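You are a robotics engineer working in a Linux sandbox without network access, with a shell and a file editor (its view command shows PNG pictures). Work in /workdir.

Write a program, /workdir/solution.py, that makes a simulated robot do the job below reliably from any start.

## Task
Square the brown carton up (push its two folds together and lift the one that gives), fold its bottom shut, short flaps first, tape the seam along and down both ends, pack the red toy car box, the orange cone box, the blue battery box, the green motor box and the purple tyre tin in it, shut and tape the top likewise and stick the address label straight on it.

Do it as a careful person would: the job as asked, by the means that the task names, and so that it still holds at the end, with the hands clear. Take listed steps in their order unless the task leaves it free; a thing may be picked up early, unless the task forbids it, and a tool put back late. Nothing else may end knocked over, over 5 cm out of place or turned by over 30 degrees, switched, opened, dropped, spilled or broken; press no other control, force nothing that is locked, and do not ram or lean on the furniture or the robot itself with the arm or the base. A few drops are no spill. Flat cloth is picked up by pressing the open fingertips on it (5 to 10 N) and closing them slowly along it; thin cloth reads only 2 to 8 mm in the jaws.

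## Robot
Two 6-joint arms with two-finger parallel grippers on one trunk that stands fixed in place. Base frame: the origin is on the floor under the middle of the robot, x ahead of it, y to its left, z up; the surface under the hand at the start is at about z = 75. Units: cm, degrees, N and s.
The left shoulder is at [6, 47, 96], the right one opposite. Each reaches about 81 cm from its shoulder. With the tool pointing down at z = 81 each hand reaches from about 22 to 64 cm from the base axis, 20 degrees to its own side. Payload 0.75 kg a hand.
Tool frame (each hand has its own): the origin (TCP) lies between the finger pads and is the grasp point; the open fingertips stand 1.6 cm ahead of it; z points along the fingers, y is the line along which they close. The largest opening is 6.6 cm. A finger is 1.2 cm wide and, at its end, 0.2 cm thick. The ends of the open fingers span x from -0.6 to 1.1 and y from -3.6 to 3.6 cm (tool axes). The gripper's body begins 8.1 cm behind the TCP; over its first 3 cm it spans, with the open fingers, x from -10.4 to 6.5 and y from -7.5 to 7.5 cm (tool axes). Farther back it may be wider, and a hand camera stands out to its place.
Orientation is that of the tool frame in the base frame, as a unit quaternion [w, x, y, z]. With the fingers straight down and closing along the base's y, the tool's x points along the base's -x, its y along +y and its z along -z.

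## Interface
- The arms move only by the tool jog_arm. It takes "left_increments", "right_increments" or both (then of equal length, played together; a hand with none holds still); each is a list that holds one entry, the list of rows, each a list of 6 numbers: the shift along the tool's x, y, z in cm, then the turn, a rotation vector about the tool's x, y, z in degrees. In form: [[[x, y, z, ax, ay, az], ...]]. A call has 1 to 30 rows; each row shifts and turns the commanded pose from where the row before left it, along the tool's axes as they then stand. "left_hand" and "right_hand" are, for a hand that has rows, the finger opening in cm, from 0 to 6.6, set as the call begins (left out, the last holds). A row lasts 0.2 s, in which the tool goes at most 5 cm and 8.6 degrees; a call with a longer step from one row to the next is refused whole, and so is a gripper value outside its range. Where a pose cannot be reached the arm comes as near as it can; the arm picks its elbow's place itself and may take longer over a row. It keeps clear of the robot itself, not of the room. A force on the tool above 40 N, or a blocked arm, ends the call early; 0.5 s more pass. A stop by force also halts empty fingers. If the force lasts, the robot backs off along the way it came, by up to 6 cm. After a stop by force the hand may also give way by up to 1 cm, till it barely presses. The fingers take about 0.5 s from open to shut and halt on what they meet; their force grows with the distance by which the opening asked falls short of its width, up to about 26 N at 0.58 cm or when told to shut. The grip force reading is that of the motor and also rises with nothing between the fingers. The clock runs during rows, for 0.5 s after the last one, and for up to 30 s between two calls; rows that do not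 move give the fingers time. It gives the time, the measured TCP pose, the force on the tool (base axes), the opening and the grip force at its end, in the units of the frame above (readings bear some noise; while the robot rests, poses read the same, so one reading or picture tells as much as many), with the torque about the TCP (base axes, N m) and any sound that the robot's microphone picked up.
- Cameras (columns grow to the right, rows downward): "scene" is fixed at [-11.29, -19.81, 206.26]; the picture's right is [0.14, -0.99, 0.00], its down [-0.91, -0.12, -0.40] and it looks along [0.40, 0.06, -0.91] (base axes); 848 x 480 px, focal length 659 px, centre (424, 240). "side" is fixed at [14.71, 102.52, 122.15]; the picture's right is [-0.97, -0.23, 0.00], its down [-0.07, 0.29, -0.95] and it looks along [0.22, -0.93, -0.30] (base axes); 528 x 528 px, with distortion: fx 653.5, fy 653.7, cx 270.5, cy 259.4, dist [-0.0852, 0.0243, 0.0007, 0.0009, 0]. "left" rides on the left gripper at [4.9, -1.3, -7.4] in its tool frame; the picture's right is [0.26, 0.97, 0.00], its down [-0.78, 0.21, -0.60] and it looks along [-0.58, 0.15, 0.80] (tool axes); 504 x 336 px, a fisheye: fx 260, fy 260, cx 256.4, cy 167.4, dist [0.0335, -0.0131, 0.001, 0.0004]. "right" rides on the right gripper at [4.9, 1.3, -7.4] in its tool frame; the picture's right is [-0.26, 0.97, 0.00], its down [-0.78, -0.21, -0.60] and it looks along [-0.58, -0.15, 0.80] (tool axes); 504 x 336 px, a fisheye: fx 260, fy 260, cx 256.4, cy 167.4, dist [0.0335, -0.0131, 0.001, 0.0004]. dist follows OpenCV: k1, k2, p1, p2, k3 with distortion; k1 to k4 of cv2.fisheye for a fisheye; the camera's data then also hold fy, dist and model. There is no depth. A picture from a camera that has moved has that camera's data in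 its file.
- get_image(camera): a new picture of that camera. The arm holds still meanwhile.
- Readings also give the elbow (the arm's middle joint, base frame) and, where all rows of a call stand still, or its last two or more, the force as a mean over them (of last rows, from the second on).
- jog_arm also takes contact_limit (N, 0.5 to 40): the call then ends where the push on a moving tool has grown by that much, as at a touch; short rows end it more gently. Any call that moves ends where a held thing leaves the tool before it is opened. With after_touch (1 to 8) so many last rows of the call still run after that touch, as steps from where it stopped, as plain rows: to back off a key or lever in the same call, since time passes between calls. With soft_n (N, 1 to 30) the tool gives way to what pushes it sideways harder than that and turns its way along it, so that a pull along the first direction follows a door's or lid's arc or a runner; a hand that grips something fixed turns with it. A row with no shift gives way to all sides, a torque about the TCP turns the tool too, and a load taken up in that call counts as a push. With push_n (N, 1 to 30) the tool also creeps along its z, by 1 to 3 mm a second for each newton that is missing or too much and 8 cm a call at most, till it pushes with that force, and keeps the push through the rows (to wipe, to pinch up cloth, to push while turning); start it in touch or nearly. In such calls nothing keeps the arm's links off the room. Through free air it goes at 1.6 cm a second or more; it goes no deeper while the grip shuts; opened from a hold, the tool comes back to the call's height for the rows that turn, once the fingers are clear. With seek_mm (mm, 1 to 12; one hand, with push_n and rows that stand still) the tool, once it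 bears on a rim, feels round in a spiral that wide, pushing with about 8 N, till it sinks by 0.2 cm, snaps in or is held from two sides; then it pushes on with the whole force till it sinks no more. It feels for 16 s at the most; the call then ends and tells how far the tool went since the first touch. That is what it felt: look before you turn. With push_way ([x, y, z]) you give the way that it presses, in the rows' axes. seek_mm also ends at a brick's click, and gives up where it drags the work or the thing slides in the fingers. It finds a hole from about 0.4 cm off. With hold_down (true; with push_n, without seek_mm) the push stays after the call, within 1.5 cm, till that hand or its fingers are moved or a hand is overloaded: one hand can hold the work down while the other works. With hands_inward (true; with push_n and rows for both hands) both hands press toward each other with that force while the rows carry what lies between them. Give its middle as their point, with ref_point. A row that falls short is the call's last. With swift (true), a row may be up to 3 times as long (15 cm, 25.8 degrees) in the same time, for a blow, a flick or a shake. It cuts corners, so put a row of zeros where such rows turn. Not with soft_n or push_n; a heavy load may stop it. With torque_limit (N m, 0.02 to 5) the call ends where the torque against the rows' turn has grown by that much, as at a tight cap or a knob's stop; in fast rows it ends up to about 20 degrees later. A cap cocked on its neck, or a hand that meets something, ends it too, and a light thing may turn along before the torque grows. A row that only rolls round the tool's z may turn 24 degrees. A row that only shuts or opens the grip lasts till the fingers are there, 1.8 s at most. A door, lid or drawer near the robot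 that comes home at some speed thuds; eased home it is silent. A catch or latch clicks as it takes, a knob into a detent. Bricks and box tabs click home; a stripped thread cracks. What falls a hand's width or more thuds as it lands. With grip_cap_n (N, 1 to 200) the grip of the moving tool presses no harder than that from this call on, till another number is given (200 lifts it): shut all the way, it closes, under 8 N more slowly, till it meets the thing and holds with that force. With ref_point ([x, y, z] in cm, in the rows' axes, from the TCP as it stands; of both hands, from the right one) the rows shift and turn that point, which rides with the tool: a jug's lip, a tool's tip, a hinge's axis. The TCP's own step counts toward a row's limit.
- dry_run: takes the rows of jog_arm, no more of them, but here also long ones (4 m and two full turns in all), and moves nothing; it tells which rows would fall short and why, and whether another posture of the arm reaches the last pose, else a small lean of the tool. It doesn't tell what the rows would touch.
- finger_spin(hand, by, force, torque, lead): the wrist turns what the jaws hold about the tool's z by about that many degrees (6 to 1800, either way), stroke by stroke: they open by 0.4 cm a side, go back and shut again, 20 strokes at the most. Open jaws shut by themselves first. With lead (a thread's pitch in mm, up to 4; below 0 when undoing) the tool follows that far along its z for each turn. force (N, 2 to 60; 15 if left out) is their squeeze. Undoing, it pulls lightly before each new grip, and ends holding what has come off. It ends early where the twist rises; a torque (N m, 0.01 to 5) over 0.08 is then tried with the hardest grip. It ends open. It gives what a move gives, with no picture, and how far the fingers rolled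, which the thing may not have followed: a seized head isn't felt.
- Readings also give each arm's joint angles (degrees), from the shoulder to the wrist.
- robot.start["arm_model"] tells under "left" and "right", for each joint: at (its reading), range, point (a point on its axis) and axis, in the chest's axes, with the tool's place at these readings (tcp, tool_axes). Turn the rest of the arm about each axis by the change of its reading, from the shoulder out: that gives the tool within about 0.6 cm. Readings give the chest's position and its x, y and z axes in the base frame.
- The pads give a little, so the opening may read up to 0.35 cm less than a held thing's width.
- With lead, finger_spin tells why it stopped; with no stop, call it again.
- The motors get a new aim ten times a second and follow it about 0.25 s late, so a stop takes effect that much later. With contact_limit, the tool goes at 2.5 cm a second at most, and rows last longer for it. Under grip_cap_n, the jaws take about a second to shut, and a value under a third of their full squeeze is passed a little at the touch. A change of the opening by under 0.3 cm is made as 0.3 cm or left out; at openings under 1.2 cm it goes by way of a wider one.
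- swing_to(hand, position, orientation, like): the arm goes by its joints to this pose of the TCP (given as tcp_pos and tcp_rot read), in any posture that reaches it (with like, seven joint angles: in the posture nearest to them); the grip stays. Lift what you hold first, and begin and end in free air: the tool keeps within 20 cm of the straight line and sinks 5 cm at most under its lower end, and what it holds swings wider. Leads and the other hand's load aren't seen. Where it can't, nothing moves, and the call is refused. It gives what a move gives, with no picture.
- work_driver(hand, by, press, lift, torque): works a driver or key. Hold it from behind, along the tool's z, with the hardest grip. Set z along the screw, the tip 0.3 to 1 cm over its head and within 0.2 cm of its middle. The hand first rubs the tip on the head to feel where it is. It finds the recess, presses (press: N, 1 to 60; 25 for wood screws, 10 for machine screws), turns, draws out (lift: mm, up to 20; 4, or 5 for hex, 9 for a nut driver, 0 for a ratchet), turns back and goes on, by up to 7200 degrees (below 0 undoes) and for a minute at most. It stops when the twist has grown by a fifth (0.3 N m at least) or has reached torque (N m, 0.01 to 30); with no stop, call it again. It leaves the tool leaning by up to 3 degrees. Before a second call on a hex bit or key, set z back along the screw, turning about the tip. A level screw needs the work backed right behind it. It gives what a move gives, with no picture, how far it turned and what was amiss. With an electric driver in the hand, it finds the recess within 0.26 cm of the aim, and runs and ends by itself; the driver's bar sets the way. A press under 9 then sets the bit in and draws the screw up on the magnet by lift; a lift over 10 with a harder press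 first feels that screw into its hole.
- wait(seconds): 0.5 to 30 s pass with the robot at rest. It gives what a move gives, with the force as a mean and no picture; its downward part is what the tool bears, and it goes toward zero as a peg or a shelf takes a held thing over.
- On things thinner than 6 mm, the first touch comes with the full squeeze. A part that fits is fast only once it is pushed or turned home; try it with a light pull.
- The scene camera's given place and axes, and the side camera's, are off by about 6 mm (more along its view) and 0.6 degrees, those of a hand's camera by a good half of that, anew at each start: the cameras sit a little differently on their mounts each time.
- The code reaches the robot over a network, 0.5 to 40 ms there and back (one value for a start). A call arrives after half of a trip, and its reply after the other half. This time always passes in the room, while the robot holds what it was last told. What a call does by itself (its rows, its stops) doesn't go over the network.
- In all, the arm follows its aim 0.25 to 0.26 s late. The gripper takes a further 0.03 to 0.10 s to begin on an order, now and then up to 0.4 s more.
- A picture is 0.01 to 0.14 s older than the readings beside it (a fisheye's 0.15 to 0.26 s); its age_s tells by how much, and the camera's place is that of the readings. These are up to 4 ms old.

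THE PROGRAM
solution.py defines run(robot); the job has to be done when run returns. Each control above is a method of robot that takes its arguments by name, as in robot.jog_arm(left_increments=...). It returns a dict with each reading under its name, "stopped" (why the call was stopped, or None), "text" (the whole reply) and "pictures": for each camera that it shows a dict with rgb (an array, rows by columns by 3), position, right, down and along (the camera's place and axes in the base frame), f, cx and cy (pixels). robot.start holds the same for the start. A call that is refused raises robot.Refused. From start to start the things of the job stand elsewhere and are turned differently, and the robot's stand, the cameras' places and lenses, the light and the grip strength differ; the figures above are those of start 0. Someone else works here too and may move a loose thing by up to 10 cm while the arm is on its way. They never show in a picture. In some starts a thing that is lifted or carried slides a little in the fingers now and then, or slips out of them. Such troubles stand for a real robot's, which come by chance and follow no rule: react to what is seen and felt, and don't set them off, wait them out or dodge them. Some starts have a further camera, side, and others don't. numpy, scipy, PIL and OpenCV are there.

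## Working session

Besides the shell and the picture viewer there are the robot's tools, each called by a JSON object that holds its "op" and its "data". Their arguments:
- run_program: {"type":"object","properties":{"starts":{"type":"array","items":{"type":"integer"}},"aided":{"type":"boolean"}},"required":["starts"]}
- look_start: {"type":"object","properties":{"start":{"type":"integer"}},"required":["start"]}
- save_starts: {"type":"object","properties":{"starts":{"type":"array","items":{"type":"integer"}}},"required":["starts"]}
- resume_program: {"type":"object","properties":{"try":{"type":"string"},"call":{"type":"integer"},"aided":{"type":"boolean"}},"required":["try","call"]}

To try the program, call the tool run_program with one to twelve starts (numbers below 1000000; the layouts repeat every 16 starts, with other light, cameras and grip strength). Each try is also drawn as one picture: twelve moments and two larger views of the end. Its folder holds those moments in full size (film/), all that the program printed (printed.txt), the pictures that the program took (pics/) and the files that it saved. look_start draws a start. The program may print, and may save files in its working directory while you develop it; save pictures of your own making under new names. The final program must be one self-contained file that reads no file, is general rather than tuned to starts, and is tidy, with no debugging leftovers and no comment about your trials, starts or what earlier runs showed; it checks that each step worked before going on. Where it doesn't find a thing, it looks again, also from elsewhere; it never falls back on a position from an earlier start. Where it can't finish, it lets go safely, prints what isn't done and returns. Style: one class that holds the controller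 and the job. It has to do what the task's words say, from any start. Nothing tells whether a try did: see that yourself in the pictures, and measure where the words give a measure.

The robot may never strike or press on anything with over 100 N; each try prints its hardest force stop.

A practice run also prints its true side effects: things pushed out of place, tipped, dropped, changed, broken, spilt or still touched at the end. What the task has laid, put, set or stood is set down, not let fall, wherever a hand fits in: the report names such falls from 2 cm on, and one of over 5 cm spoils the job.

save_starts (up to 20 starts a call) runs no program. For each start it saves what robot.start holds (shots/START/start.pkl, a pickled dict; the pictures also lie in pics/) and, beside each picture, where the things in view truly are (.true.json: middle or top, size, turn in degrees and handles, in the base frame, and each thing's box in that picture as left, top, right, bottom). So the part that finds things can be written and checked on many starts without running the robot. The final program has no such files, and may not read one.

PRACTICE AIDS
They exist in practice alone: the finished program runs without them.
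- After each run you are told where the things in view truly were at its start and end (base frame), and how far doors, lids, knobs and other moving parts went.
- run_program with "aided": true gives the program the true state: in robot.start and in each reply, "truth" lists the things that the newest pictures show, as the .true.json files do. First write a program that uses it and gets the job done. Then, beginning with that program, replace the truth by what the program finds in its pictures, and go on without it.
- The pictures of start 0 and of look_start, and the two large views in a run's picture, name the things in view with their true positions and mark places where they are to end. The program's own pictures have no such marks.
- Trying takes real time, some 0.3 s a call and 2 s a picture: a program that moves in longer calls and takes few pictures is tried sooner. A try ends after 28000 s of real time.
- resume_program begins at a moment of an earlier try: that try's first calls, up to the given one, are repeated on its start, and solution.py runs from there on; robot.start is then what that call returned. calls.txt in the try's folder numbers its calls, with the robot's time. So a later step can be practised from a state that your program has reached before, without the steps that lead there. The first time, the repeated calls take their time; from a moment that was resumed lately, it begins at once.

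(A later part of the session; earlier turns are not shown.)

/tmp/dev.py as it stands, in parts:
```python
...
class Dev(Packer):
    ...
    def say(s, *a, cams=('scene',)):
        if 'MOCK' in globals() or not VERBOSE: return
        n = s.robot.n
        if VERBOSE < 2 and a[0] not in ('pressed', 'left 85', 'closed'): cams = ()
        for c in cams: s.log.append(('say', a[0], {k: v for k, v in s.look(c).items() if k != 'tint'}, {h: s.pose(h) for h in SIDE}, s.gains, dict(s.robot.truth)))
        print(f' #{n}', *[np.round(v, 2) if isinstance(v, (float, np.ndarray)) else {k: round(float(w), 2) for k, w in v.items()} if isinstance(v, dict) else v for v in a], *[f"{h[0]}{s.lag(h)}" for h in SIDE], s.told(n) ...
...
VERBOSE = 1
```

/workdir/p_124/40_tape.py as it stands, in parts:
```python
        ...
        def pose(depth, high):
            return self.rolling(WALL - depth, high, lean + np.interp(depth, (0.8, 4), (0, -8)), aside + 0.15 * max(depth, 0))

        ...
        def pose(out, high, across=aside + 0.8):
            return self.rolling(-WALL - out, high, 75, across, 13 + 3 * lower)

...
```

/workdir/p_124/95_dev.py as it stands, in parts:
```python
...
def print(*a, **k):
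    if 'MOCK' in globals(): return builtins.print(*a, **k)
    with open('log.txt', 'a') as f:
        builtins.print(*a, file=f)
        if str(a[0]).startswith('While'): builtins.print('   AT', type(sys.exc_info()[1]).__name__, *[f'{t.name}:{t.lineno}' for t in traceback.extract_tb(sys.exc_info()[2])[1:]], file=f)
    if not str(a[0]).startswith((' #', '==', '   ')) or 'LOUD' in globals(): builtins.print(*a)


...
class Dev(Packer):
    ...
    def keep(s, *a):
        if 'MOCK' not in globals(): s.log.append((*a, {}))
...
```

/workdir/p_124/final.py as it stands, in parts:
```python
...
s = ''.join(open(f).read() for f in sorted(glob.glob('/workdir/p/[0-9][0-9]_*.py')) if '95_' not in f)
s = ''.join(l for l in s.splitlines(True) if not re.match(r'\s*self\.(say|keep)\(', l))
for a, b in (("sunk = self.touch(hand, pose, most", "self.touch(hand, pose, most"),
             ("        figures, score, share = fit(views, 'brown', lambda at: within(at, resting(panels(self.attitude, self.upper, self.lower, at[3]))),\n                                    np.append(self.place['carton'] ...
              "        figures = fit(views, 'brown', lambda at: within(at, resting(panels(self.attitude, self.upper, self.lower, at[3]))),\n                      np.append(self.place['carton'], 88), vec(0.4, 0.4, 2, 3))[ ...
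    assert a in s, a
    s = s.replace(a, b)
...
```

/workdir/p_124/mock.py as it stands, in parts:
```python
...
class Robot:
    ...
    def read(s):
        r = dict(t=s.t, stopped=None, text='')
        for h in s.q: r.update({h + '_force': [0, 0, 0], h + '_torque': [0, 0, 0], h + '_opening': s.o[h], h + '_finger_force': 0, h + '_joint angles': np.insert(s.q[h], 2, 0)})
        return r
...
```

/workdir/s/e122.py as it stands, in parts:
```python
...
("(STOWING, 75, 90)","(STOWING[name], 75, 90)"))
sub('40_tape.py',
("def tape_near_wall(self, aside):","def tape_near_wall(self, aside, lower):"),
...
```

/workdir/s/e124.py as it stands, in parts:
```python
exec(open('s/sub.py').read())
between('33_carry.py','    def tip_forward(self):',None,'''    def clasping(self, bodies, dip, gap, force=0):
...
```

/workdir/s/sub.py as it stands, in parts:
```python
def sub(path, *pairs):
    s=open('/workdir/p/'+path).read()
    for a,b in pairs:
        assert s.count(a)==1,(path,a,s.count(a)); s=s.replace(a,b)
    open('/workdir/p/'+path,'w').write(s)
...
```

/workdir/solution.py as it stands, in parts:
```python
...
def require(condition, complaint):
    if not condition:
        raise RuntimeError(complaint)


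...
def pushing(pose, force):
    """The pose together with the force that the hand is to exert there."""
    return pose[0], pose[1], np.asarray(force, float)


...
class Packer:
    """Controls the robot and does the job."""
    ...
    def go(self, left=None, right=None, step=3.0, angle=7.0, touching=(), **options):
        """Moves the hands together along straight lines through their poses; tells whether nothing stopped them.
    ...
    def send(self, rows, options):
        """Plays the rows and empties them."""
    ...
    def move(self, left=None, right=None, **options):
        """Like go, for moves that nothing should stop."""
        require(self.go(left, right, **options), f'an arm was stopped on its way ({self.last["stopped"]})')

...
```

{"op": "run_program", "data": {"starts": [404,405,412], "aided": true}}

```text
start 404: the program ran to its end; ended at 943 s after 449 calls; force stops 3, the hardest at 40 N; side effects: none; picture: runs/124_start404/film.png
truly, at the start (base frame, cm): brown carton middle [38.5, -1.5, 75.2], turned -79.0 degrees; red toy car box middle [41.1, 32.6, 77.2], turned -179.0 degrees; brown carton inside top [34.1, -2.3, 82.8], turned -79.0 degrees; orange cone box middle [41.6, 25.2, 77.0], turned -179.0 degrees; blue battery box middle [38.5, 18.2, 77.2], turned -179.0 degrees; green motor box middle [30.4, 24.0, 76.9], turned -179.0 degrees; purple tyre tin middle [29.9, 32.0, 77.2], turned -179.0 degrees; address label middle [62.0, 12.8, 82.5], turned -97.0 degrees; brown carton left wall middle [37.8, 2.0, 75.8], turned to 2.0 degrees (shut 90.0, open 0.0); brown carton left bottom flap middle [29.5, 0.4, 75.8], turned to 0.0 degrees (shut 90.0, open 0.0); brown carton front bottom flap middle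 [29.8, -3.2, 75.2], turned to 0.0 degrees (shut 90.0, open 0.0); brown carton back wall middle [41.3, -16.2, 76.1], turned to 178.0 degrees (shut 90.0, open 0.0); brown carton left top flap middle [46.1, 3.6, 75.8], turned to 0.0 degrees (shut 90.0, open 0.0); grey order tray middle [36.4, 25.7, 75.6], turned -179.0 degrees; brown carton back bottom flap middle [32.6, -17.9, 76.1], turned to 0.0 degrees (shut 90.0, open 0.0); brown carton front top flap middle [47.2, 0.2, 75.2], turned to 0.0 degrees (shut 90.0, open 0.0)
truly, at the end (base frame, cm): brown carton middle [38.8, -10.9, 80.2], turned 0.0 degrees; red toy car box middle [41.1, 32.6, 77.2], turned -179.0 degrees; brown carton inside top [38.8, -18.7, 76.0], turned 0.0 degrees; orange cone box middle [41.6, 25.2, 77.0], turned -179.0 degrees; blue battery box middle [38.5, 18.2, 77.2], turned -179.0 degrees; green motor box middle [30.4, 24.0, 76.9], turned -179.0 degrees; purple tyre tin middle [29.9, 32.0, 77.2], turned -179.0 degrees; address label middle [62.0, 12.8, 82.5], turned -97.0 degrees; brown carton front top flap middle [38.8, -10.4, 89.1], turned to -3.8 degrees (shut 90.0, open 0.0); red tape gun middle [48.5, -43.1, 77.9], turned 22.0 degrees; brown carton back top flap middle [39.5, -25.7, 89.5], turned to 4.2 degrees (shut 90.0, open 0.0); grey order tray middle [36.4, 25.7, 75.6], turned -179.0 degrees; brown carton back wall middle [39.5, -26.2, 80.6], turned to 92.6 degrees (shut 90.0, open 0.0); brown carton left top flap middle [28.0, -18.4, 88.9], turned to 0.6 degrees (shut 90.0, open 0.0); brown carton front bottom flap middle [38.8, -14.8, 75.3], turned to 90.2 degrees (shut 90.0, open 0.0); brown carton back bottom flap middle [39.5, -22.5, 75.4], turned to 88.6 degrees (shut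 90.0, open 0.0)
truly, parts that move: brown carton left wall turns from 90 (shut) to 0 (open) degrees: 2 at the start, 2 to 91.1 on the way, 87.4 at the end; brown carton left bottom flap turns from 90 (shut) to 0 (open) degrees: 0 at the start, 0 to 108.9 on the way, 89.9 at the end; brown carton front bottom flap turns from 90 (shut) to 0 (open) degrees: 0 at the start, -2.7 to 90.4 on the way, 90.2 at the end; brown carton back wall turns from 90 (shut) to 0 (open) degrees: 178 at the start, 88.9 to 178 on the way, 92.6 at the end; brown carton left top flap turns from 90 (shut) to 0 (open) degrees: 0 at the start, 0 to 0.6 on the way, 0.6 at the end; brown carton back bottom flap turns from 90 (shut) to 0 (open) degrees: 0 at the start, -2.9 to 90.4 on the way, 88.6 at the end; brown carton front top flap turns from 90 (shut) to 0 (open) degrees: 0 at the start, -8.8 to 2 on the way, -3.8 at the end; brown carton right bottom flap turns from 90 (shut) to 0 (open) degrees: -0 at the start, -0 to 109.3 on the way, 89.9 at the end
While taping its bottom: an arm was stopped on its way (stopped in row 3 (right hand): the arm was blocked; the commanded pose is now the measured one)
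While taping its bottom: an arm was stopped on its way (stopped in row 2 (right hand): the force on the tool passed its limit at 40 N (the readings are from after the stop); the commanded pose is now the measured one)
While taping its bottom: an arm was stopped on its way (stopped in row 8 (right hand): the force on the tool passed its limit at 40 N (the readings are from after the stop); the commanded pose is now the measured one)
While taping its bottom: an arm was stopped on its way (stopped in row 2 (right hand): the force on the tool passed its limit at 40 N (the readings are from after the stop); the commanded pose is now the measured one)
ALL DONE

start 405: the program ran to its end; ended at 719 s after 333 calls; force stops 1, the hardest at 40 N; side effects: none; picture: runs/124_start405/film.png
truly, at the start (base frame, cm): brown carton middle [46.0, -13.6, 75.2], turned -85.0 degrees; red toy car box middle [37.7, 19.3, 77.2], turned -90.0 degrees; brown carton inside top [41.5, -14.0, 82.8], turned -85.0 degrees; orange cone box middle [45.1, 19.7, 77.0], turned -90.0 degrees; blue battery box middle [52.0, 16.5, 77.2], turned -90.0 degrees; green motor box middle [46.1, 8.5, 76.9], turned -90.0 degrees; purple tyre tin middle [38.1, 8.1, 77.2], turned -90.0 degrees; address label middle [62.8, 7.4, 82.5], turned -91.0 degrees; grey order tray middle [44.5, 14.5, 75.6], turned -90.0 degrees; brown carton front bottom flap middle [37.1, -14.4, 75.2], turned to 0.0 degrees (shut 90.0, open 0.0); brown carton left bottom flap middle [37.2, -10.9, 75.8], turned to 0.0 degrees (shut 90.0, open 0.0); brown carton back bottom flap middle [38.5, -29.3, 76.1], turned to 0.0 degrees (shut 90.0, open 0.0); brown carton left wall middle [45.7, -10.1, 75.8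], turned to 2.0 degrees (shut 90.0, open 0.0); brown carton back wall middle [47.3, -28.5, 76.1], turned to 178.0 degrees (shut 90.0, open 0.0); brown carton right bottom flap middle [39.2, -32.8, 75.4], turned to -0.0 degrees (shut 90.0, open 0.0); brown carton left top flap middle [54.1, -9.3, 75.8], turned to 0.0 degrees (shut 90.0, open 0.0)
truly, at the end (base frame, cm): brown carton middle [38.4, -16.8, 80.6], turned 1.0 degrees; red toy car box middle [37.7, 19.3, 77.2], turned -90.0 degrees; brown carton inside top [38.5, -24.4, 76.0], turned 1.0 degrees; orange cone box middle [45.1, 19.7, 77.0], turned -90.0 degrees; blue battery box middle [52.0, 16.5, 77.2], turned -90.0 degrees; green motor box middle [46.1, 8.5, 76.9], turned -90.0 degrees; purple tyre tin middle [38.1, 8.1, 77.2], turned -90.0 degrees; address label middle [62.8, 7.4, 82.5], turned -91.0 degrees; brown carton back top flap middle [39.0, -32.3, 89.1], turned to 1.4 degrees (shut 90.0, open 0.0); brown carton front top flap middle [38.4, -17.1, 89.5], turned to 1.0 degrees (shut 90.0, open 0.0); grey order tray middle [44.5, 14.5, 75.6], turned -90.0 degrees; red tape gun middle [49.2, -47.0, 77.9], turned 0.0 degrees; brown carton back wall middle [39.0, -32.2, 80.2], turned to 91.5 degrees (shut 90.0, open 0.0); brown carton left top flap middle [27.5, -24.8, 88.9], turned to 0.0 degrees (shut 90.0, open 0.0); brown carton front bottom flap middle [38.5, -20.5, 75.4], turned to 90.2 degrees (shut 90.0, open 0.0); brown carton back bottom flap middle [38.9, -28.3, 75.2], turned to 88.7 degrees (shut 90.0, open 0.0)
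truly, parts that move: brown carton front bottom flap turns from 90 (shut) to 0 (open) degrees: 0 at the start, -3.9 to 90.4 on the way, 90.2 at the end; brown carton left bottom flap turns from 90 (shut) to 0 (open) degrees: 0 at the start, 0 to 110.9 on the way, 89.9 at the end; brown carton back bottom flap turns from 90 (shut) to 0 (open) degrees: 0 at the start, -1.6 to 90.3 on the way, 88.7 at the end; brown carton left wall turns from 90 (shut) to 0 (open) degrees: 2 at the start, 2 to 92 on the way, 88.5 at the end; brown carton back wall turns from 90 (shut) to 0 (open) degrees: 178 at the start, 88.1 to 178 on the way, 91.5 at the end; brown carton right bottom flap turns from 90 (shut) to 0 (open) degrees: -0 at the start, -0 to 98 on the way, 89.9 at the end; brown carton left top flap turns from 90 (shut) to 0 (open) degrees: 0 at the start, 0 to 0 on the way, 0 at the end; brown carton front top flap turns from 90 (shut) to 0 (open) degrees: 0 at the start, 0 to 2.1 on the way, 1 at the end
While taping its bottom: an arm was stopped on its way (stopped in row 4 (right hand): the force on the tool passed its limit at 40 N (the readings are from after the stop); the commanded pose is now the measured one)
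ALL DONE

start 412: the program ran to its end; ended at 695 s after 330 calls; force stops 0; side effects: none; picture: runs/124_start412/film.png
truly, at the start (base frame, cm): brown carton middle [51.6, -11.4, 75.2], turned -95.0 degrees; red toy car box middle [42.7, 24.3, 77.2], turned -90.0 degrees; brown carton inside top [47.1, -11.0, 82.8], turned -95.0 degrees; orange cone box middle [50.1, 24.7, 77.0], turned -90.0 degrees; blue battery box middle [57.0, 21.5, 77.2], turned -90.0 degrees; green motor box middle [51.1, 13.5, 76.9], turned -90.0 degrees; purple tyre tin middle [43.1, 13.1, 77.2], turned -90.0 degrees; address label middle [68.2, 12.8, 82.5], turned -85.0 degrees; brown carton front bottom flap middle [42.7, -10.7, 75.2], turned to 0.0 degrees (shut 90.0, open 0.0); brown carton left bottom flap middle [43.4, -7.2, 75.8], turned to 0.0 degrees (shut 90.0, open 0.0); grey order tray middle [49.5, 19.5, 75.6], turned -90.0 degrees; brown carton back bottom flap middle [41.5, -25.6, 76.1], turned to 0.0 degrees (shut 90.0, open 0.0); brown carton right bottom flap middle [41.6, -29.1, 75.4], turned to -0.0 degrees (shut 90.0, open 0.0); brown carton left wall middle [51.8, -7.9, 75.8], turned to 2.0 degrees (shut 90.0, open 0.0); brown carton back wall middle [50.4, -26.3, 76.1], turned to 178.0 degrees (shut 90.0, open 0.0); brown carton right wall middle [50.1, -29.8, 75.4], turned to 2.0 degrees (shut 90.0, open 0.0)
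truly, at the end (base frame, cm): brown carton middle [41.3, -11.6, 80.2], turned 0.0 degrees; red toy car box middle [42.7, 24.3, 77.2], turned -90.0 degrees; brown carton inside top [41.4, -19.4, 75.9], turned 0.0 degrees; orange cone box middle [50.1, 24.7, 77.0], turned -90.0 degrees; blue battery box middle [57.0, 21.5, 77.2], turned -90.0 degrees; green motor box middle [51.1, 13.5, 76.9], turned -90.0 degrees; purple tyre tin middle [43.1, 13.1, 77.2], turned -90.0 degrees; address label middle [68.2, 12.8, 82.5], turned -85.0 degrees; brown carton front top flap middle [41.3, -11.5, 89.1], turned to 0.9 degrees (shut 90.0, open 0.0); brown carton back top flap middle [42.1, -26.7, 89.4], turned to 1.4 degrees (shut 90.0, open 0.0); grey order tray middle [49.5, 19.5, 75.6], turned -90.0 degrees; red tape gun middle [54.4, -45.2, 77.9], turned -10.0 degrees; brown carton back wall middle [42.1, -27.0, 80.5], turned to 92.6 degrees (shut 90.0, open 0.0); brown carton left top flap middle [30.6, -19.3, 88.9], turned to 0.0 degrees (shut 90.0, open 0.0); brown carton back bottom flap middle [42.1, -23.3, 75.3], turned to 88.9 degrees (shut 90.0, open 0.0); brown carton front bottom flap middle [41.4, -15.6, 75.3], turned to 90.2 degrees (shut 90.0, open 0.0)
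truly, parts that move: brown carton front bottom flap turns from 90 (shut) to 0 (open) degrees: 0 at the start, -3.7 to 90.3 on the way, 90.2 at the end; brown carton left bottom flap turns from 90 (shut) to 0 (open) degrees: 0 at the start, 0 to 110.3 on the way, 89.9 at the end; brown carton back bottom flap turns from 90 (shut) to 0 (open) degrees: 0 at the start, -1.5 to 90.3 on the way, 88.9 at the end; brown carton right bottom flap turns from 90 (shut) to 0 (open) degrees: -0 at the start, -0 to 111.2 on the way, 89.9 at the end; brown carton left wall turns from 90 (shut) to 0 (open) degrees: 2 at the start, 2 to 90.1 on the way, 87.4 at the end; brown carton back wall turns from 90 (shut) to 0 (open) degrees: 178 at the start, 89.9 to 178 on the way, 92.6 at the end; brown carton right wall turns from 90 (shut) to 0 (open) degrees: 2 at the start, 2 to 90.1 on the way, 87.4 at the end; brown carton left top flap turns from 90 (shut) to 0 (open) degrees: 0 at the start, 0 to 0 on the way, 0 at the end
ALL DONE
```

```bash
cd /workdir; cp final_124.py solution.py; for d in runs/124_*; do echo "## $d"; sed -n '/== 2/,$p' $d/log.txt | cut -c1-200; done
```

```text
## runs/124_start404
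== 2 standing it up #101 t=202
 #107 found carton [ 41.3 -12.2  -5.9] 0.1 C[42.6, -4.5, 87.6] 174.0 t90 fb=-1 lb=94 lw=87 rb=108 rw=87
 #111 found carton [ 41.  -12.6  -7.2] 0.4 C[42.5, -4.9, 87.6] 173.0 t90 fb=-1 lb=108 lw=88 rb=109 rw=88
 #126 found carton [ 41.1 -12.6  -7.6] 0.1 C[42.5, -4.9, 87.6] 172.0 t90 bb=-1 fb=42 ft=2 rb=83
 #137 found carton [ 41.  -12.4  -7.5] 0.2 C[42.3, -4.8, 87.6] 173.0 t90 bb=41 bt=2 fb=35 rb=88
== 3 folding its bottom shut #137 t=291
 #146 found tape gun [ 50.6 -40.9  23.3] 0.1 
 #155 found carton [ 40.9 -12.2  -7.4] 0.2 C[42.4, -4.5, 87.6] 173.0 t90 bb=90 fb=87 lb=90 lw=87 rb=90 rw=87
   STOP 196 stopped in row 3 (right hand): the arm was blocked; the comm
While taping its bottom: an arm was stopped on its way (stopped in row 3 (right hand): the arm was blocked; the commanded pose is now the measured one)
   AT RuntimeError seal:1552 tape:1519 tape_far_wall:1469 move:601 require:18
 #223 found carton [ 40.9 -12.9  -8.6] 0.0 C[42.2, -5.7, 87.6] 173.0 t90 bb=90 bt=8 fb=90 ft=-4 lb=90
 #237 found tape gun [ 51.3 -41.3  20.5] 0.2 
 #246 found carton [ 40.6 -14.   -8.1] 1.1 C[42.2, -6.4, 87.6] 173.0 t90 bb=90 fb=90 lb=90 lw=87 rb=90 rw=87
   STOP 252 stopped in row 2 (right hand): the force on the tool passed 
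While taping its bottom: an arm was stopped on its way (stopped in row 2 (right hand): the force on the tool passed its limit at 40 N (the readings are from after the stop); the commanded pose is now 
   AT RuntimeError seal:1552 tape:1519 tape_far_wall:1469 move:601 require:18
   STOP 257 stopped in row 8 (right hand): the force on the tool passed 
While taping its bottom: an arm was stopped on its way (stopped in row 8 (right hand): the force on the tool passed its limit at 40 N (the readings are from after the stop); the commanded pose is now 
   AT RuntimeError recover:1799 withdraw:1794 return_gun:1309 travel:663 move:601 require:18
 #284 found carton [ 40.9 -12.9  -8.8] 1.1 C[42.2, -5.8, 87.6] 173.0 t90 bb=90 bt=8 fb=90 ft=-5 rb=90
 #298 found tape gun [ 51.3 -41.1  20.8] 0.2 
 #307 found carton [ 40.6 -14.   -8.2] 1.0 C[42.2, -6.4, 87.6] 173.0 t90 bb=89 fb=90 lb=90 lw=87 rb=90 rw=87
   STOP 313 stopped in row 2 (right hand): the force on the tool passed 
While taping its bottom: an arm was stopped on its way (stopped in row 2 (right hand): the force on the tool passed its limit at 40 N (the readings are from after the stop); the commanded pose is now 
   AT RuntimeError seal:1552 tape:1519 tape_far_wall:1469 move:601 require:18
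 #340 found carton [ 40.4 -12.8  -8.8] 1.2 C[41.7, -5.7, 87.6] 173.0 t90 bb=89 bt=7 fb=90 ft=-5 rb=90
 #354 found tape gun [ 51.  -41.1  21.8] 0.2 
 #363 found carton [ 40.1 -13.7  -8.1] 0.9 C[41.6, -6.1, 87.6] 173.0 t90 bb=89 fb=90 lb=90 lw=87 rb=90 rw=87
 #387 found carton [ 40.3 -12.9  -8.7] 0.8 C[41.7, -5.7, 87.6] 173.0 t90 bb=89 bt=8 fb=90 ft=-5 rb=90
 #399 found tape gun [ 51.5 -40.9  21.1] 0.9 
== 4 taping its bottom #399 t=861
 # level ease 13.2 [ 40.3 -12.8  -7.9]
 #416 found carton [ 40.9 -11.8  -3.3] 0.0 C[41.6, -4.5, 87.6] 178.0 t90 bb=89 bt=6 fb=90 ft=-4 rb=90
 #434 found carton [ 41.  -11.9  -0.4] 0.0 C[41.1, -4.4, 86.4] -90.0 t93 bb=89 bt=6 fb=90 ft=-4 rw=87
 #449 found carton [ 38.9 -18.5   2. ] 0.0 C[38.8, -10.9, 80.2] 0.0 t89 bb=89 bt=4 fb=90 ft=-4
== 5 turning it over #449 t=943
ALL DONE
## runs/124_start405
== 2 standing it up #100 t=203
 #106 found carton [ 41.2 -11.4  -8.1] 0.8 C[42.7, -3.7, 87.6] 172.0 t90 fb=-1 lb=91 lw=87 rb=93 rw=87
 #110 found carton [ 40.5 -11.6  -8.7] 0.7 C[42.3, -3.9, 87.6] 171.0 t90 fb=-1 lb=111 lw=87 rb=98 rw=87
 #125 found carton [ 40.4 -11.5  -9.6] 0.1 C[42.0, -3.8, 87.6] 171.0 t90 fb=40 ft=1 rb=83
 #137 found carton [ 40.5 -11.5  -9.5] 0.2 C[41.9, -3.9, 87.6] 171.0 t90 bb=42 bt=2 fb=32 rb=88
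== 3 folding its bottom shut #137 t=293
 #147 found tape gun [ 52.3 -45.7   1. ] 0.0 
 #156 found carton [ 40.5 -11.1  -8.9] 0.3 C[42.0, -3.5, 87.6] 171.0 t90 bb=90 fb=88 lb=90 lw=89 rb=90 rw=89
   STOP 194 stopped in row 4 (right hand): the force on the tool passed 
While taping its bottom: an arm was stopped on its way (stopped in row 4 (right hand): the force on the tool passed its limit at 40 N (the readings are from after the stop); the commanded pose is now 
   AT RuntimeError seal:1552 tape:1519 tape_far_wall:1468 move:601 require:18
 #220 found carton [ 37.  -11.  -12.8] 0.0 C[38.9, -3.4, 87.6] 168.0 t90 bb=89 fb=90 ft=2 lb=90
 #236 found tape gun [ 52.7 -46.1  -0.8] 0.1 
 #245 found carton [ 37.  -10.9 -11.9] 0.1 C[38.9, -3.4, 87.6] 168.0 t90 bb=89 fb=90 lb=90 lw=88 rb=90 rw=88
 #269 found carton [ 36.9 -11.  -12. ] 0.2 C[38.9, -3.4, 87.6] 168.0 t90 bb=89 fb=90 ft=1 rb=90
 #283 found tape gun [ 53.  -46.   -0.5] 0.7 
== 4 taping its bottom #283 t=635
 # level ease 2.5 [ 36.9 -11.  -11.8]
 #300 found carton [ 41.4 -12.1  -2.3] 0.0 C[41.9, -4.4, 87.6] 178.0 t90 bb=89 fb=90 rb=90
 #318 found carton [ 41.4 -12.3   0.3] 0.0 C[41.4, -4.6, 86.4] -90.0 t92 bb=89 fb=90 rw=88
 #333 found carton [ 38.6 -24.7   1.4] 0.0 C[38.4, -16.8, 80.6] 1.0 t91 bb=89 bt=1 fb=90
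== 5 turning it over #333 t=718
ALL DONE
## runs/124_start412
== 2 standing it up #102 t=200
 #109 found carton [ 43.9 -11.1  -9.5] 0.8 C[45.6, -3.7, 87.6] 170.0 t90 fb=-1 lb=94 lw=87 rb=110 rw=87
 #113 found carton [ 43.9 -11.4 -12.2] 0.3 C[45.8, -4.0, 87.6] 168.0 t90 bb=-1 fb=-1 lb=107 lw=89 rb=111 rw=89
 #128 found carton [ 43.8 -11.4 -12.7] 0.1 C[45.8, -4.2, 87.6] 168.0 t90 bb=-1 bt=1 fb=41 ft=1 rb=83
 #140 found carton [ 43.7 -11.3 -12.5] 0.2 C[45.7, -4.3, 87.6] 168.0 t90 bb=42 bt=2 fb=32 ft=1 rb=89
== 3 folding its bottom shut #140 t=290
 #150 found tape gun [ 57.4 -44.4 -10.2] 0.0 
 #159 found carton [ 43.8 -11.2 -12.8] 0.3 C[45.7, -4.0, 87.6] 168.0 t90 bb=90 fb=88 lb=90 rb=90 rw=87
 #216 found carton [ 43.7 -11.4 -12.7] 0.0 C[45.7, -4.1, 87.6] 168.0 t90 bb=90 fb=90 ft=2 rb=90
 #232 found tape gun [ 58.8 -44.9 -11. ] 1.5 
 #241 found carton [ 43.8 -11.3 -12.8] 0.2 C[45.7, -4.1, 87.6] 168.0 t90 bb=89 fb=90 lb=90 lw=87 rb=90 rw=87
 #265 found carton [ 43.7 -11.4 -12.9] 0.1 C[45.7, -4.1, 87.6] 168.0 t90 bb=89 fb=90 ft=1 rb=90
 #279 found tape gun [ 58.4 -44.6 -11.2] 1.1 
== 4 taping its bottom #279 t=613
 # level ease 14.0 [ 43.7 -11.4 -11.6]
 #296 found carton [ 43.9 -12.1  -2.5] 0.0 C[44.4, -4.5, 87.6] 178.0 t90 bb=89 fb=90 rb=90
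 #315 found carton [ 43.6 -12.2   0.5] 0.0 C[43.4, -4.3, 86.4] -89.0 t93 bb=89 fb=90 rw=87
 #330 found carton [ 41.8 -19.1   2.2] 0.0 C[41.3, -11.6, 80.2] 0.0 t89 bb=89 bt=1 fb=90
== 5 turning it over #330 t=695
ALL DONE
```

```bash
cd /workdir; cat p/[0-9][0-9]_*.py | sed -n '1459,1472p' | cat -n | sed 's/^ *\([0-9]*\)/\1+1458/' ; sed -n '190,200p;249,260p' runs/124_start404/calls.txt | tr '\n' ';'; echo; sed -n '190,199p' runs/124_start405/calls.txt | tr '\n' ';'
```

```text
1+1458	
2+1458	    def tape_far_wall(self, aside):
3+1458	        """Rolls tape down and up the far wall. The hand reaches ever farther past it, since the gun gives in the jaws."""
4+1458	        def pose(depth, high):
5+1458	            return self.rolling(WALL - depth, high, lean + np.interp(depth, (0.8, 4), (0, -8)), aside + 0.15 * max(depth, 0))
6+1458	
7+1458	        lean = max(range(0, 21, 4), key=lambda lean: min(leeway('right', self.rolling(WALL + 2, 0, lean)), 15))
8+1458	        self.move(right=[self.rolling(WALL + 2, TOP + 2, 20), pose(-2, 0.5)], step=1.5)
9+1458	        for start, end in ((0.3, -5), (-5, 1.2)):
10+1458	            self.move(right=[pose(-1, start)] * 3, step=1)
11+1458	            self.move(right=[pushing(pose(1.5, start), -3 * X), pushing(pose(4, end), -3 * X)], step=0.8)
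12+1458	            self.say('rolled', vec(*self.last['right_force']), self.last['right_torque'][1], self.opening('right'))
13+1458	        self.move(right=[self.rolling(WALL - 1, TOP + 1.5, lean, aside), self.rolling(WALL, TOP + 4, 20, aside)], step=1)
14+1458	
190 433.8 s jog_arm;191 435.9 s jog_arm;192 438.5 s jog_arm;193 439.8 s jog_arm;194 442.6 s jog_arm;195 444.1 s jog_arm;196 445.1 s jog_arm;197 446.6 s wait;198 448.2 s jog_arm;199 449.5 s jog_arm;200 455.9 s jog_arm;249 558.1 s jog_arm;250 560.7 s jog_arm;251 562.0 s jog_arm;252 562.9 s jog_arm;253 564.4 s wait;254 566.0 s jog_arm;255 567.3 s jog_arm;256 573.7 s jog_arm;257 575.9 s jog_arm;258 577.4 s wait;259 579.0 s jog_arm;260 580.3 s jog_arm;
190 434.1 s jog_arm;191 437.1 s jog_arm;192 439.2 s jog_arm;193 442.1 s jog_arm;194 443.5 s jog_arm;195 445.0 s wait;196 446.6 s jog_arm;197 447.9 s jog_arm;198 454.4 s jog_arm;199 459.4 s jog_arm;
```

```bash
cd /workdir; cat > s/e125.py <<'EOF'
exec(open('s/sub.py').read())
sub('40_tape.py',
("""        for start, end in ((0.3, -5), (-5, 1.2)):
            self.move(right=[pose(-1, start)] * 3, step=1)
            self.move(right=[pushing(pose(1.5, start), -3 * X)""","""        for start, end in ((0.3, -5), (-5, 1.2)):       # a stop only cuts a stroke short; the tape is looked at afterwards
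            self.go(right=[pose(-1, start)] * 3, step=1)
            self.go(right=[pushing(pose(1.5, start), -3 * X)"""))
EOF
python s/e125.py; python p/final.py; cp solution.py final_125.py; rm -rf p_125; cp -r p p_125; V=0 p/b; cat >> solution.py <<'EOF'
LAST = 5
TRIES = 5
def _send(s, rows, options):
    require(s.robot.n < 380, 'call cap')
    return Packer.send(s, rows, options)
Dev.send = _send
EOF
```

```text
once: ['__init__'] []
unknown: set()
undefined: set()
1785 lines, longest 139 False False
```

{"op": "run_program", "data": {"starts": [404,405], "aided": true}}

```text
start 404: the program ran to its end; ended at 501 s after 224 calls; force stops 0; side effects: none; picture: runs/125_start404/film.png
truly, at the start (base frame, cm): brown carton middle [38.5, -1.5, 75.2], turned -79.0 degrees; red toy car box middle [41.1, 32.6, 77.2], turned -179.0 degrees; brown carton inside top [34.1, -2.3, 82.8], turned -79.0 degrees; orange cone box middle [41.6, 25.2, 77.0], turned -179.0 degrees; blue battery box middle [38.5, 18.2, 77.2], turned -179.0 degrees; green motor box middle [30.4, 24.0, 76.9], turned -179.0 degrees; purple tyre tin middle [29.9, 32.0, 77.2], turned -179.0 degrees; address label middle [62.0, 12.8, 82.5], turned -97.0 degrees; brown carton left wall middle [37.8, 2.0, 75.8], turned to 2.0 degrees (shut 90.0, open 0.0); brown carton left bottom flap middle [29.5, 0.4, 75.8], turned to 0.0 degrees (shut 90.0, open 0.0); brown carton front bottom flap middle [29.8, -3.2, 75.2], turned to 0.0 degrees (shut 90.0, open 0.0); brown carton back wall middle [41.3, -16.2, 76.1], turned to 178.0 degrees (shut 90.0, open 0.0); brown carton left top flap middle [46.1, 3.6, 75.8], turned to 0.0 degrees (shut 90.0, open 0.0); grey order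 tray middle [36.4, 25.7, 75.6], turned -179.0 degrees; brown carton back bottom flap middle [32.6, -17.9, 76.1], turned to 0.0 degrees (shut 90.0, open 0.0); brown carton front top flap middle [47.2, 0.2, 75.2], turned to 0.0 degrees (shut 90.0, open 0.0)
truly, at the end (base frame, cm): brown carton middle [41.9, -5.2, 87.6], turned 176.0 degrees; red toy car box middle [41.1, 32.6, 77.2], turned -179.0 degrees; brown carton inside top [41.4, -12.8, 92.1], turned 176.0 degrees; orange cone box middle [41.6, 25.2, 77.0], turned -179.0 degrees; blue battery box middle [38.5, 18.2, 77.2], turned -179.0 degrees; green motor box middle [30.4, 24.0, 76.9], turned -179.0 degrees; purple tyre tin middle [29.9, 32.0, 77.2], turned -179.0 degrees; address label middle [62.0, 12.8, 82.5], turned -97.0 degrees; red tape gun middle [49.0, -42.9, 77.9], turned 23.0 degrees; brown carton back wall middle [40.2, -20.4, 87.6], turned to 92.6 degrees (shut 90.0, open 0.0); brown carton back top flap middle [40.2, -20.5, 78.8], turned to -0.5 degrees (shut 90.0, open 0.0); brown carton back bottom flap middle [40.4, -16.6, 92.7], turned to 90.3 degrees (shut 90.0, open 0.0); brown carton right bottom flap middle [33.7, -12.4, 92.3], turned to 90.0 degrees (shut 90.0, open 0.0); brown carton right wall middle [29.9, -12.0, 87.6], turned to 87.4 degrees (shut 90.0, open 0.0); brown carton right top flap middle [29.9, -12.0, 79.2], turned to -0.0 degrees (shut 90.0, open 0.0); notebook middle [63.0, -68.0, 75.6], turned -6.0 degrees
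truly, parts that move: brown carton left wall turns from 90 (shut) to 0 (open) degrees: 2 at the start, 2 to 92.2 on the way, 87.4 at the end; brown carton left bottom flap turns from 90 (shut) to 0 (open) degrees: 0 at the start, 0 to 109 on the way, 90 at the end; brown carton front bottom flap turns from 90 (shut) to 0 (open) degrees: 0 at the start, -2.6 to 90.4 on the way, 90.3 at the end; brown carton back wall turns from 90 (shut) to 0 (open) degrees: 178 at the start, 87.8 to 178 on the way, 92.6 at the end; brown carton left top flap turns from 90 (shut) to 0 (open) degrees: 0 at the start, 0 to 0 on the way, 0 at the end; brown carton back bottom flap turns from 90 (shut) to 0 (open) degrees: 0 at the start, -2.9 to 90.3 on the way, 90.3 at the end; brown carton front top flap turns from 90 (shut) to 0 (open) degrees: 0 at the start, 0 to 1.7 on the way, 1.7 at the end; brown carton right bottom flap turns from 90 (shut) to 0 (open) degrees: -0 at the start, -0 to 109.8 on the way, 90 at the end
ALL DONE

start 405: the program ran to its end; ended at 720 s after 321 calls; force stops 0; side effects: none; picture: runs/125_start405/film.png
truly, at the start (base frame, cm): brown carton middle [46.0, -13.6, 75.2], turned -85.0 degrees; red toy car box middle [37.7, 19.3, 77.2], turned -90.0 degrees; brown carton inside top [41.5, -14.0, 82.8], turned -85.0 degrees; orange cone box middle [45.1, 19.7, 77.0], turned -90.0 degrees; blue battery box middle [52.0, 16.5, 77.2], turned -90.0 degrees; green motor box middle [46.1, 8.5, 76.9], turned -90.0 degrees; purple tyre tin middle [38.1, 8.1, 77.2], turned -90.0 degrees; address label middle [62.8, 7.4, 82.5], turned -91.0 degrees; grey order tray middle [44.5, 14.5, 75.6], turned -90.0 degrees; brown carton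 front bottom flap middle [37.1, -14.4, 75.2], turned to 0.0 degrees (shut 90.0, open 0.0); brown carton left bottom flap middle [37.2, -10.9, 75.8], turned to 0.0 degrees (shut 90.0, open 0.0); brown carton back bottom flap middle [38.5, -29.3, 76.1], turned to 0.0 degrees (shut 90.0, open 0.0); brown carton left wall middle [45.7, -10.1, 75.8], turned to 2.0 degrees (shut 90.0, open 0.0); brown carton back wall middle [47.3, -28.5, 76.1], turned to 178.0 degrees (shut 90.0, open 0.0); brown carton right bottom flap middle [39.2, -32.8, 75.4], turned to -0.0 degrees (shut 90.0, open 0.0); brown carton left top flap middle [54.1, -9.3, 75.8], turned to 0.0 degrees (shut 90.0, open 0.0)
truly, at the end (base frame, cm): brown carton middle [43.0, -2.2, 87.6], turned 168.0 degrees; red toy car box middle [37.7, 19.3, 77.2], turned -90.0 degrees; brown carton inside top [41.4, -9.7, 92.1], turned 168.0 degrees; orange cone box middle [45.1, 19.7, 77.0], turned -90.0 degrees; blue battery box middle [52.0, 16.5, 77.2], turned -90.0 degrees; green motor box middle [46.1, 8.5, 76.9], turned -90.0 degrees; purple tyre tin middle [38.1, 8.1, 77.2], turned -90.0 degrees; address label middle [62.8, 7.4, 82.5], turned -91.0 degrees; red tape gun middle [48.6, -47.2, 77.9], turned 0.0 degrees; brown carton back wall middle [39.2, -17.1, 87.6], turned to 92.6 degrees (shut 90.0, open 0.0); brown carton back top flap middle [39.2, -17.1, 78.8], turned to 0.2 degrees (shut 90.0, open 0.0); brown carton back bottom flap middle [40.0, -13.3, 92.8], turned to 89.1 degrees (shut 90.0, open 0.0); notebook middle [68.0, -73.0, 75.6], turned -6.0 degrees
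truly, parts that move: brown carton front bottom flap turns from 90 (shut) to 0 (open) degrees: 0 at the start, -3.6 to 90.4 on the way, 90.3 at the end; brown carton left bottom flap turns from 90 (shut) to 0 (open) degrees: 0 at the start, 0 to 110.1 on the way, 90 at the end; brown carton back bottom flap turns from 90 (shut) to 0 (open) degrees: 0 at the start, -1.5 to 90.4 on the way, 89.1 at the end; brown carton left wall turns from 90 (shut) to 0 (open) degrees: 2 at the start, 2 to 90.1 on the way, 87.4 at the end; brown carton back wall turns from 90 (shut) to 0 (open) degrees: 178 at the start, 89.9 to 178 on the way, 92.6 at the end; brown carton right bottom flap turns from 90 (shut) to 0 (open) degrees: -0 at the start, -0 to 110.8 on the way, 90 at the end; brown carton left top flap turns from 90 (shut) to 0 (open) degrees: 0 at the start, 0 to 0 on the way, 0 at the end; brown carton front top flap turns from 90 (shut) to 0 (open) degrees: 0 at the start, 0 to 2 on the way, 1.4 at the end
While taping its bottom: an arm was stopped on its way (stopped in row 2 (right hand): the held thing left the tool; the commanded pose is now the measured one)
ALL DONE
```

```bash
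cd /workdir; cp final_125.py solution.py; for d in runs/125_*; do echo "## $d"; sed -n '/== 3/,$p' $d/log.txt | cut -c1-200; done
```

```text
## runs/125_start404
== 3 folding its bottom shut #137 t=290
 #146 found tape gun [ 50.6 -41.   23.1] 0.0 
 #155 found carton [ 40.9 -13.   -4.3] 0.4 C[42.0, -5.2, 87.6] 176.0 t90 bb=90 fb=88 lb=90 lw=87 rb=90 rw=87
 #212 found carton [ 41.  -13.   -4.8] 0.0 C[41.9, -5.2, 87.6] 176.0 t90 bb=90 fb=90 ft=2 rb=90
 #224 found tape gun [ 52.  -40.8  21.7] 1.4 
== 4 taping its bottom #224 t=501
ALL DONE
## runs/125_start405
== 3 folding its bottom shut #139 t=294
 #149 found tape gun [ 52.3 -45.8   1. ] 0.0 
   STOP 154 stopped in row 2 (right hand): the held thing left the tool;
While taping its bottom: an arm was stopped on its way (stopped in row 2 (right hand): the held thing left the tool; the commanded pose is now the measured one)
   AT RuntimeError seal:1552 tape:1503 take_gun:1300 grip:604 move:601 require:18
 #181 found carton [ 40.7  -9.7 -12.1] 0.0 C[43.0, -2.2, 87.6] 168.0 t90 bb=53 fb=51 ft=2 rb=89 rw=87
 #191 found tape gun [ 54.1 -46.1   0.4] 0.1 
 #200 found carton [ 40.9  -9.6 -12.2] 0.3 C[43.0, -2.1, 87.6] 168.0 t90 bb=90 fb=88 lb=90 lw=87 rb=90 rw=87
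 #257 found carton [ 40.7  -9.7 -12.9] 0.0 C[43.0, -2.2, 87.6] 168.0 t90 bb=90 fb=90 ft=2 rb=90
 #271 found tape gun [ 53.3 -46.    0. ] 1.0 
 #280 found carton [ 40.9  -9.7 -12.2] 0.1 C[43.0, -2.1, 87.6] 168.0 t90 bb=89 fb=90 lb=90 lw=87 rb=90 rw=87
 #309 found carton [ 40.7  -9.7 -11.6] 0.2 C[43.0, -2.2, 87.6] 168.0 t90 bb=89 fb=90 ft=1 rb=90
 #321 found tape gun [ 52.4 -46.1  -0.5] 0.4 
== 4 taping its bottom #321 t=720
ALL DONE
```

```bash
cd /workdir; V=0 p/b; N=4 timeout 70 python p/mock.py 12 5; cp final_125.py solution.py; python -c "
import ast;s=open('solution.py').read();ast.parse(s);g={};exec(s,g);print('loads',callable(g['run']))"; grep -c "say(\|keep(\|truth\|pickle\|LAST\|VERBOSE" solution.py; tail -4 solution.py
python - <<'EOF'
import cv2,numpy as np
ims=[]
for n in (400,402,407,408,409,411,413,414,415):
    im=cv2.imread(f'/workdir/runs/123_start{n}/film.png'); h,w=im.shape[:2]
    c=cv2.resize(im[410:590,960:1280],None,fx=1.6,fy=1.6,interpolation=cv2.INTER_CUBIC); c=np.clip(c*1.4,0,255).astype('uint8'); cv2.putText(c,str(n),(450,20),0,0.7,(0,255,255),2); ims.append(c)
cv2.imwrite('/workdir/v/end.png',np.vstack([np.hstack(ims[i:i+3]) for i in (0,3,6)]))
EOF
```

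```text
10 the purple tin lim=((19.0,l,1,1641),12) arms=((21.9,1594),12) room=((1.7,l,1611,top),12) speed=((-10.7,r,1594),5)
11 g its top shut lim=((20.1,l,4,1148),5) arms=((0.7,1199),12) room=((3.8,l,1185,plat),5) speed=((-11.8,l,1180),12)
12 taping its top lim=((13.8,l,1,1421),12) arms=((1.3,1433),12) room=((-0.7,r,1433,plat),5) speed=((-14.5,r,1466),12)
13 g the label on lim=((18.9,l,1,1687),12) arms=((1.4,1720),12) room=((1.5,l,1689,labe),12) speed=((-9.9,l,1685),5)
time 1114
loads True
0


def run(robot):
    Packer(robot).work()
```

View /workdir/v/end.png

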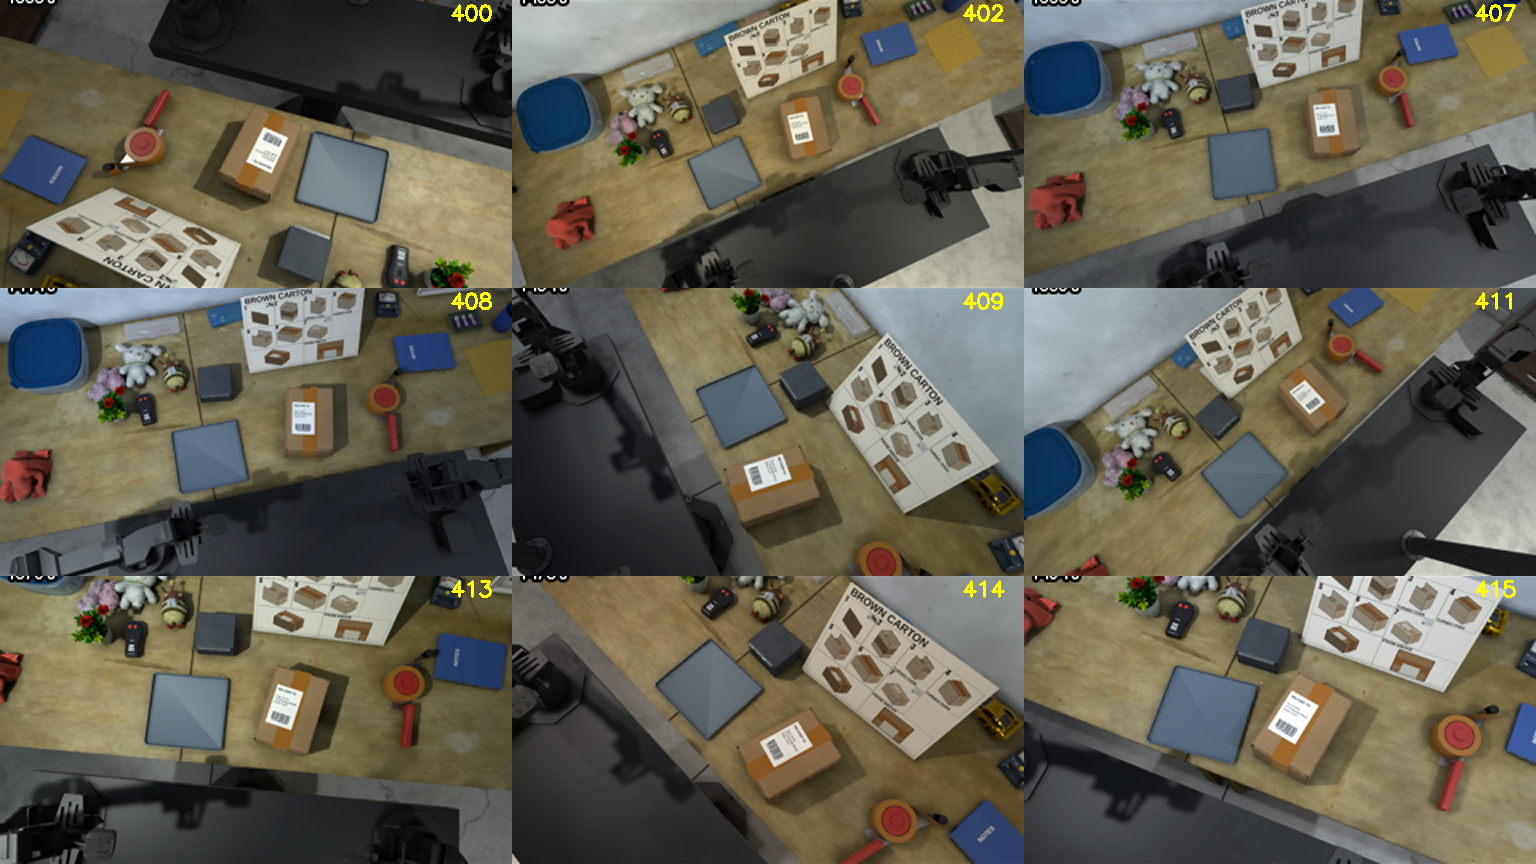

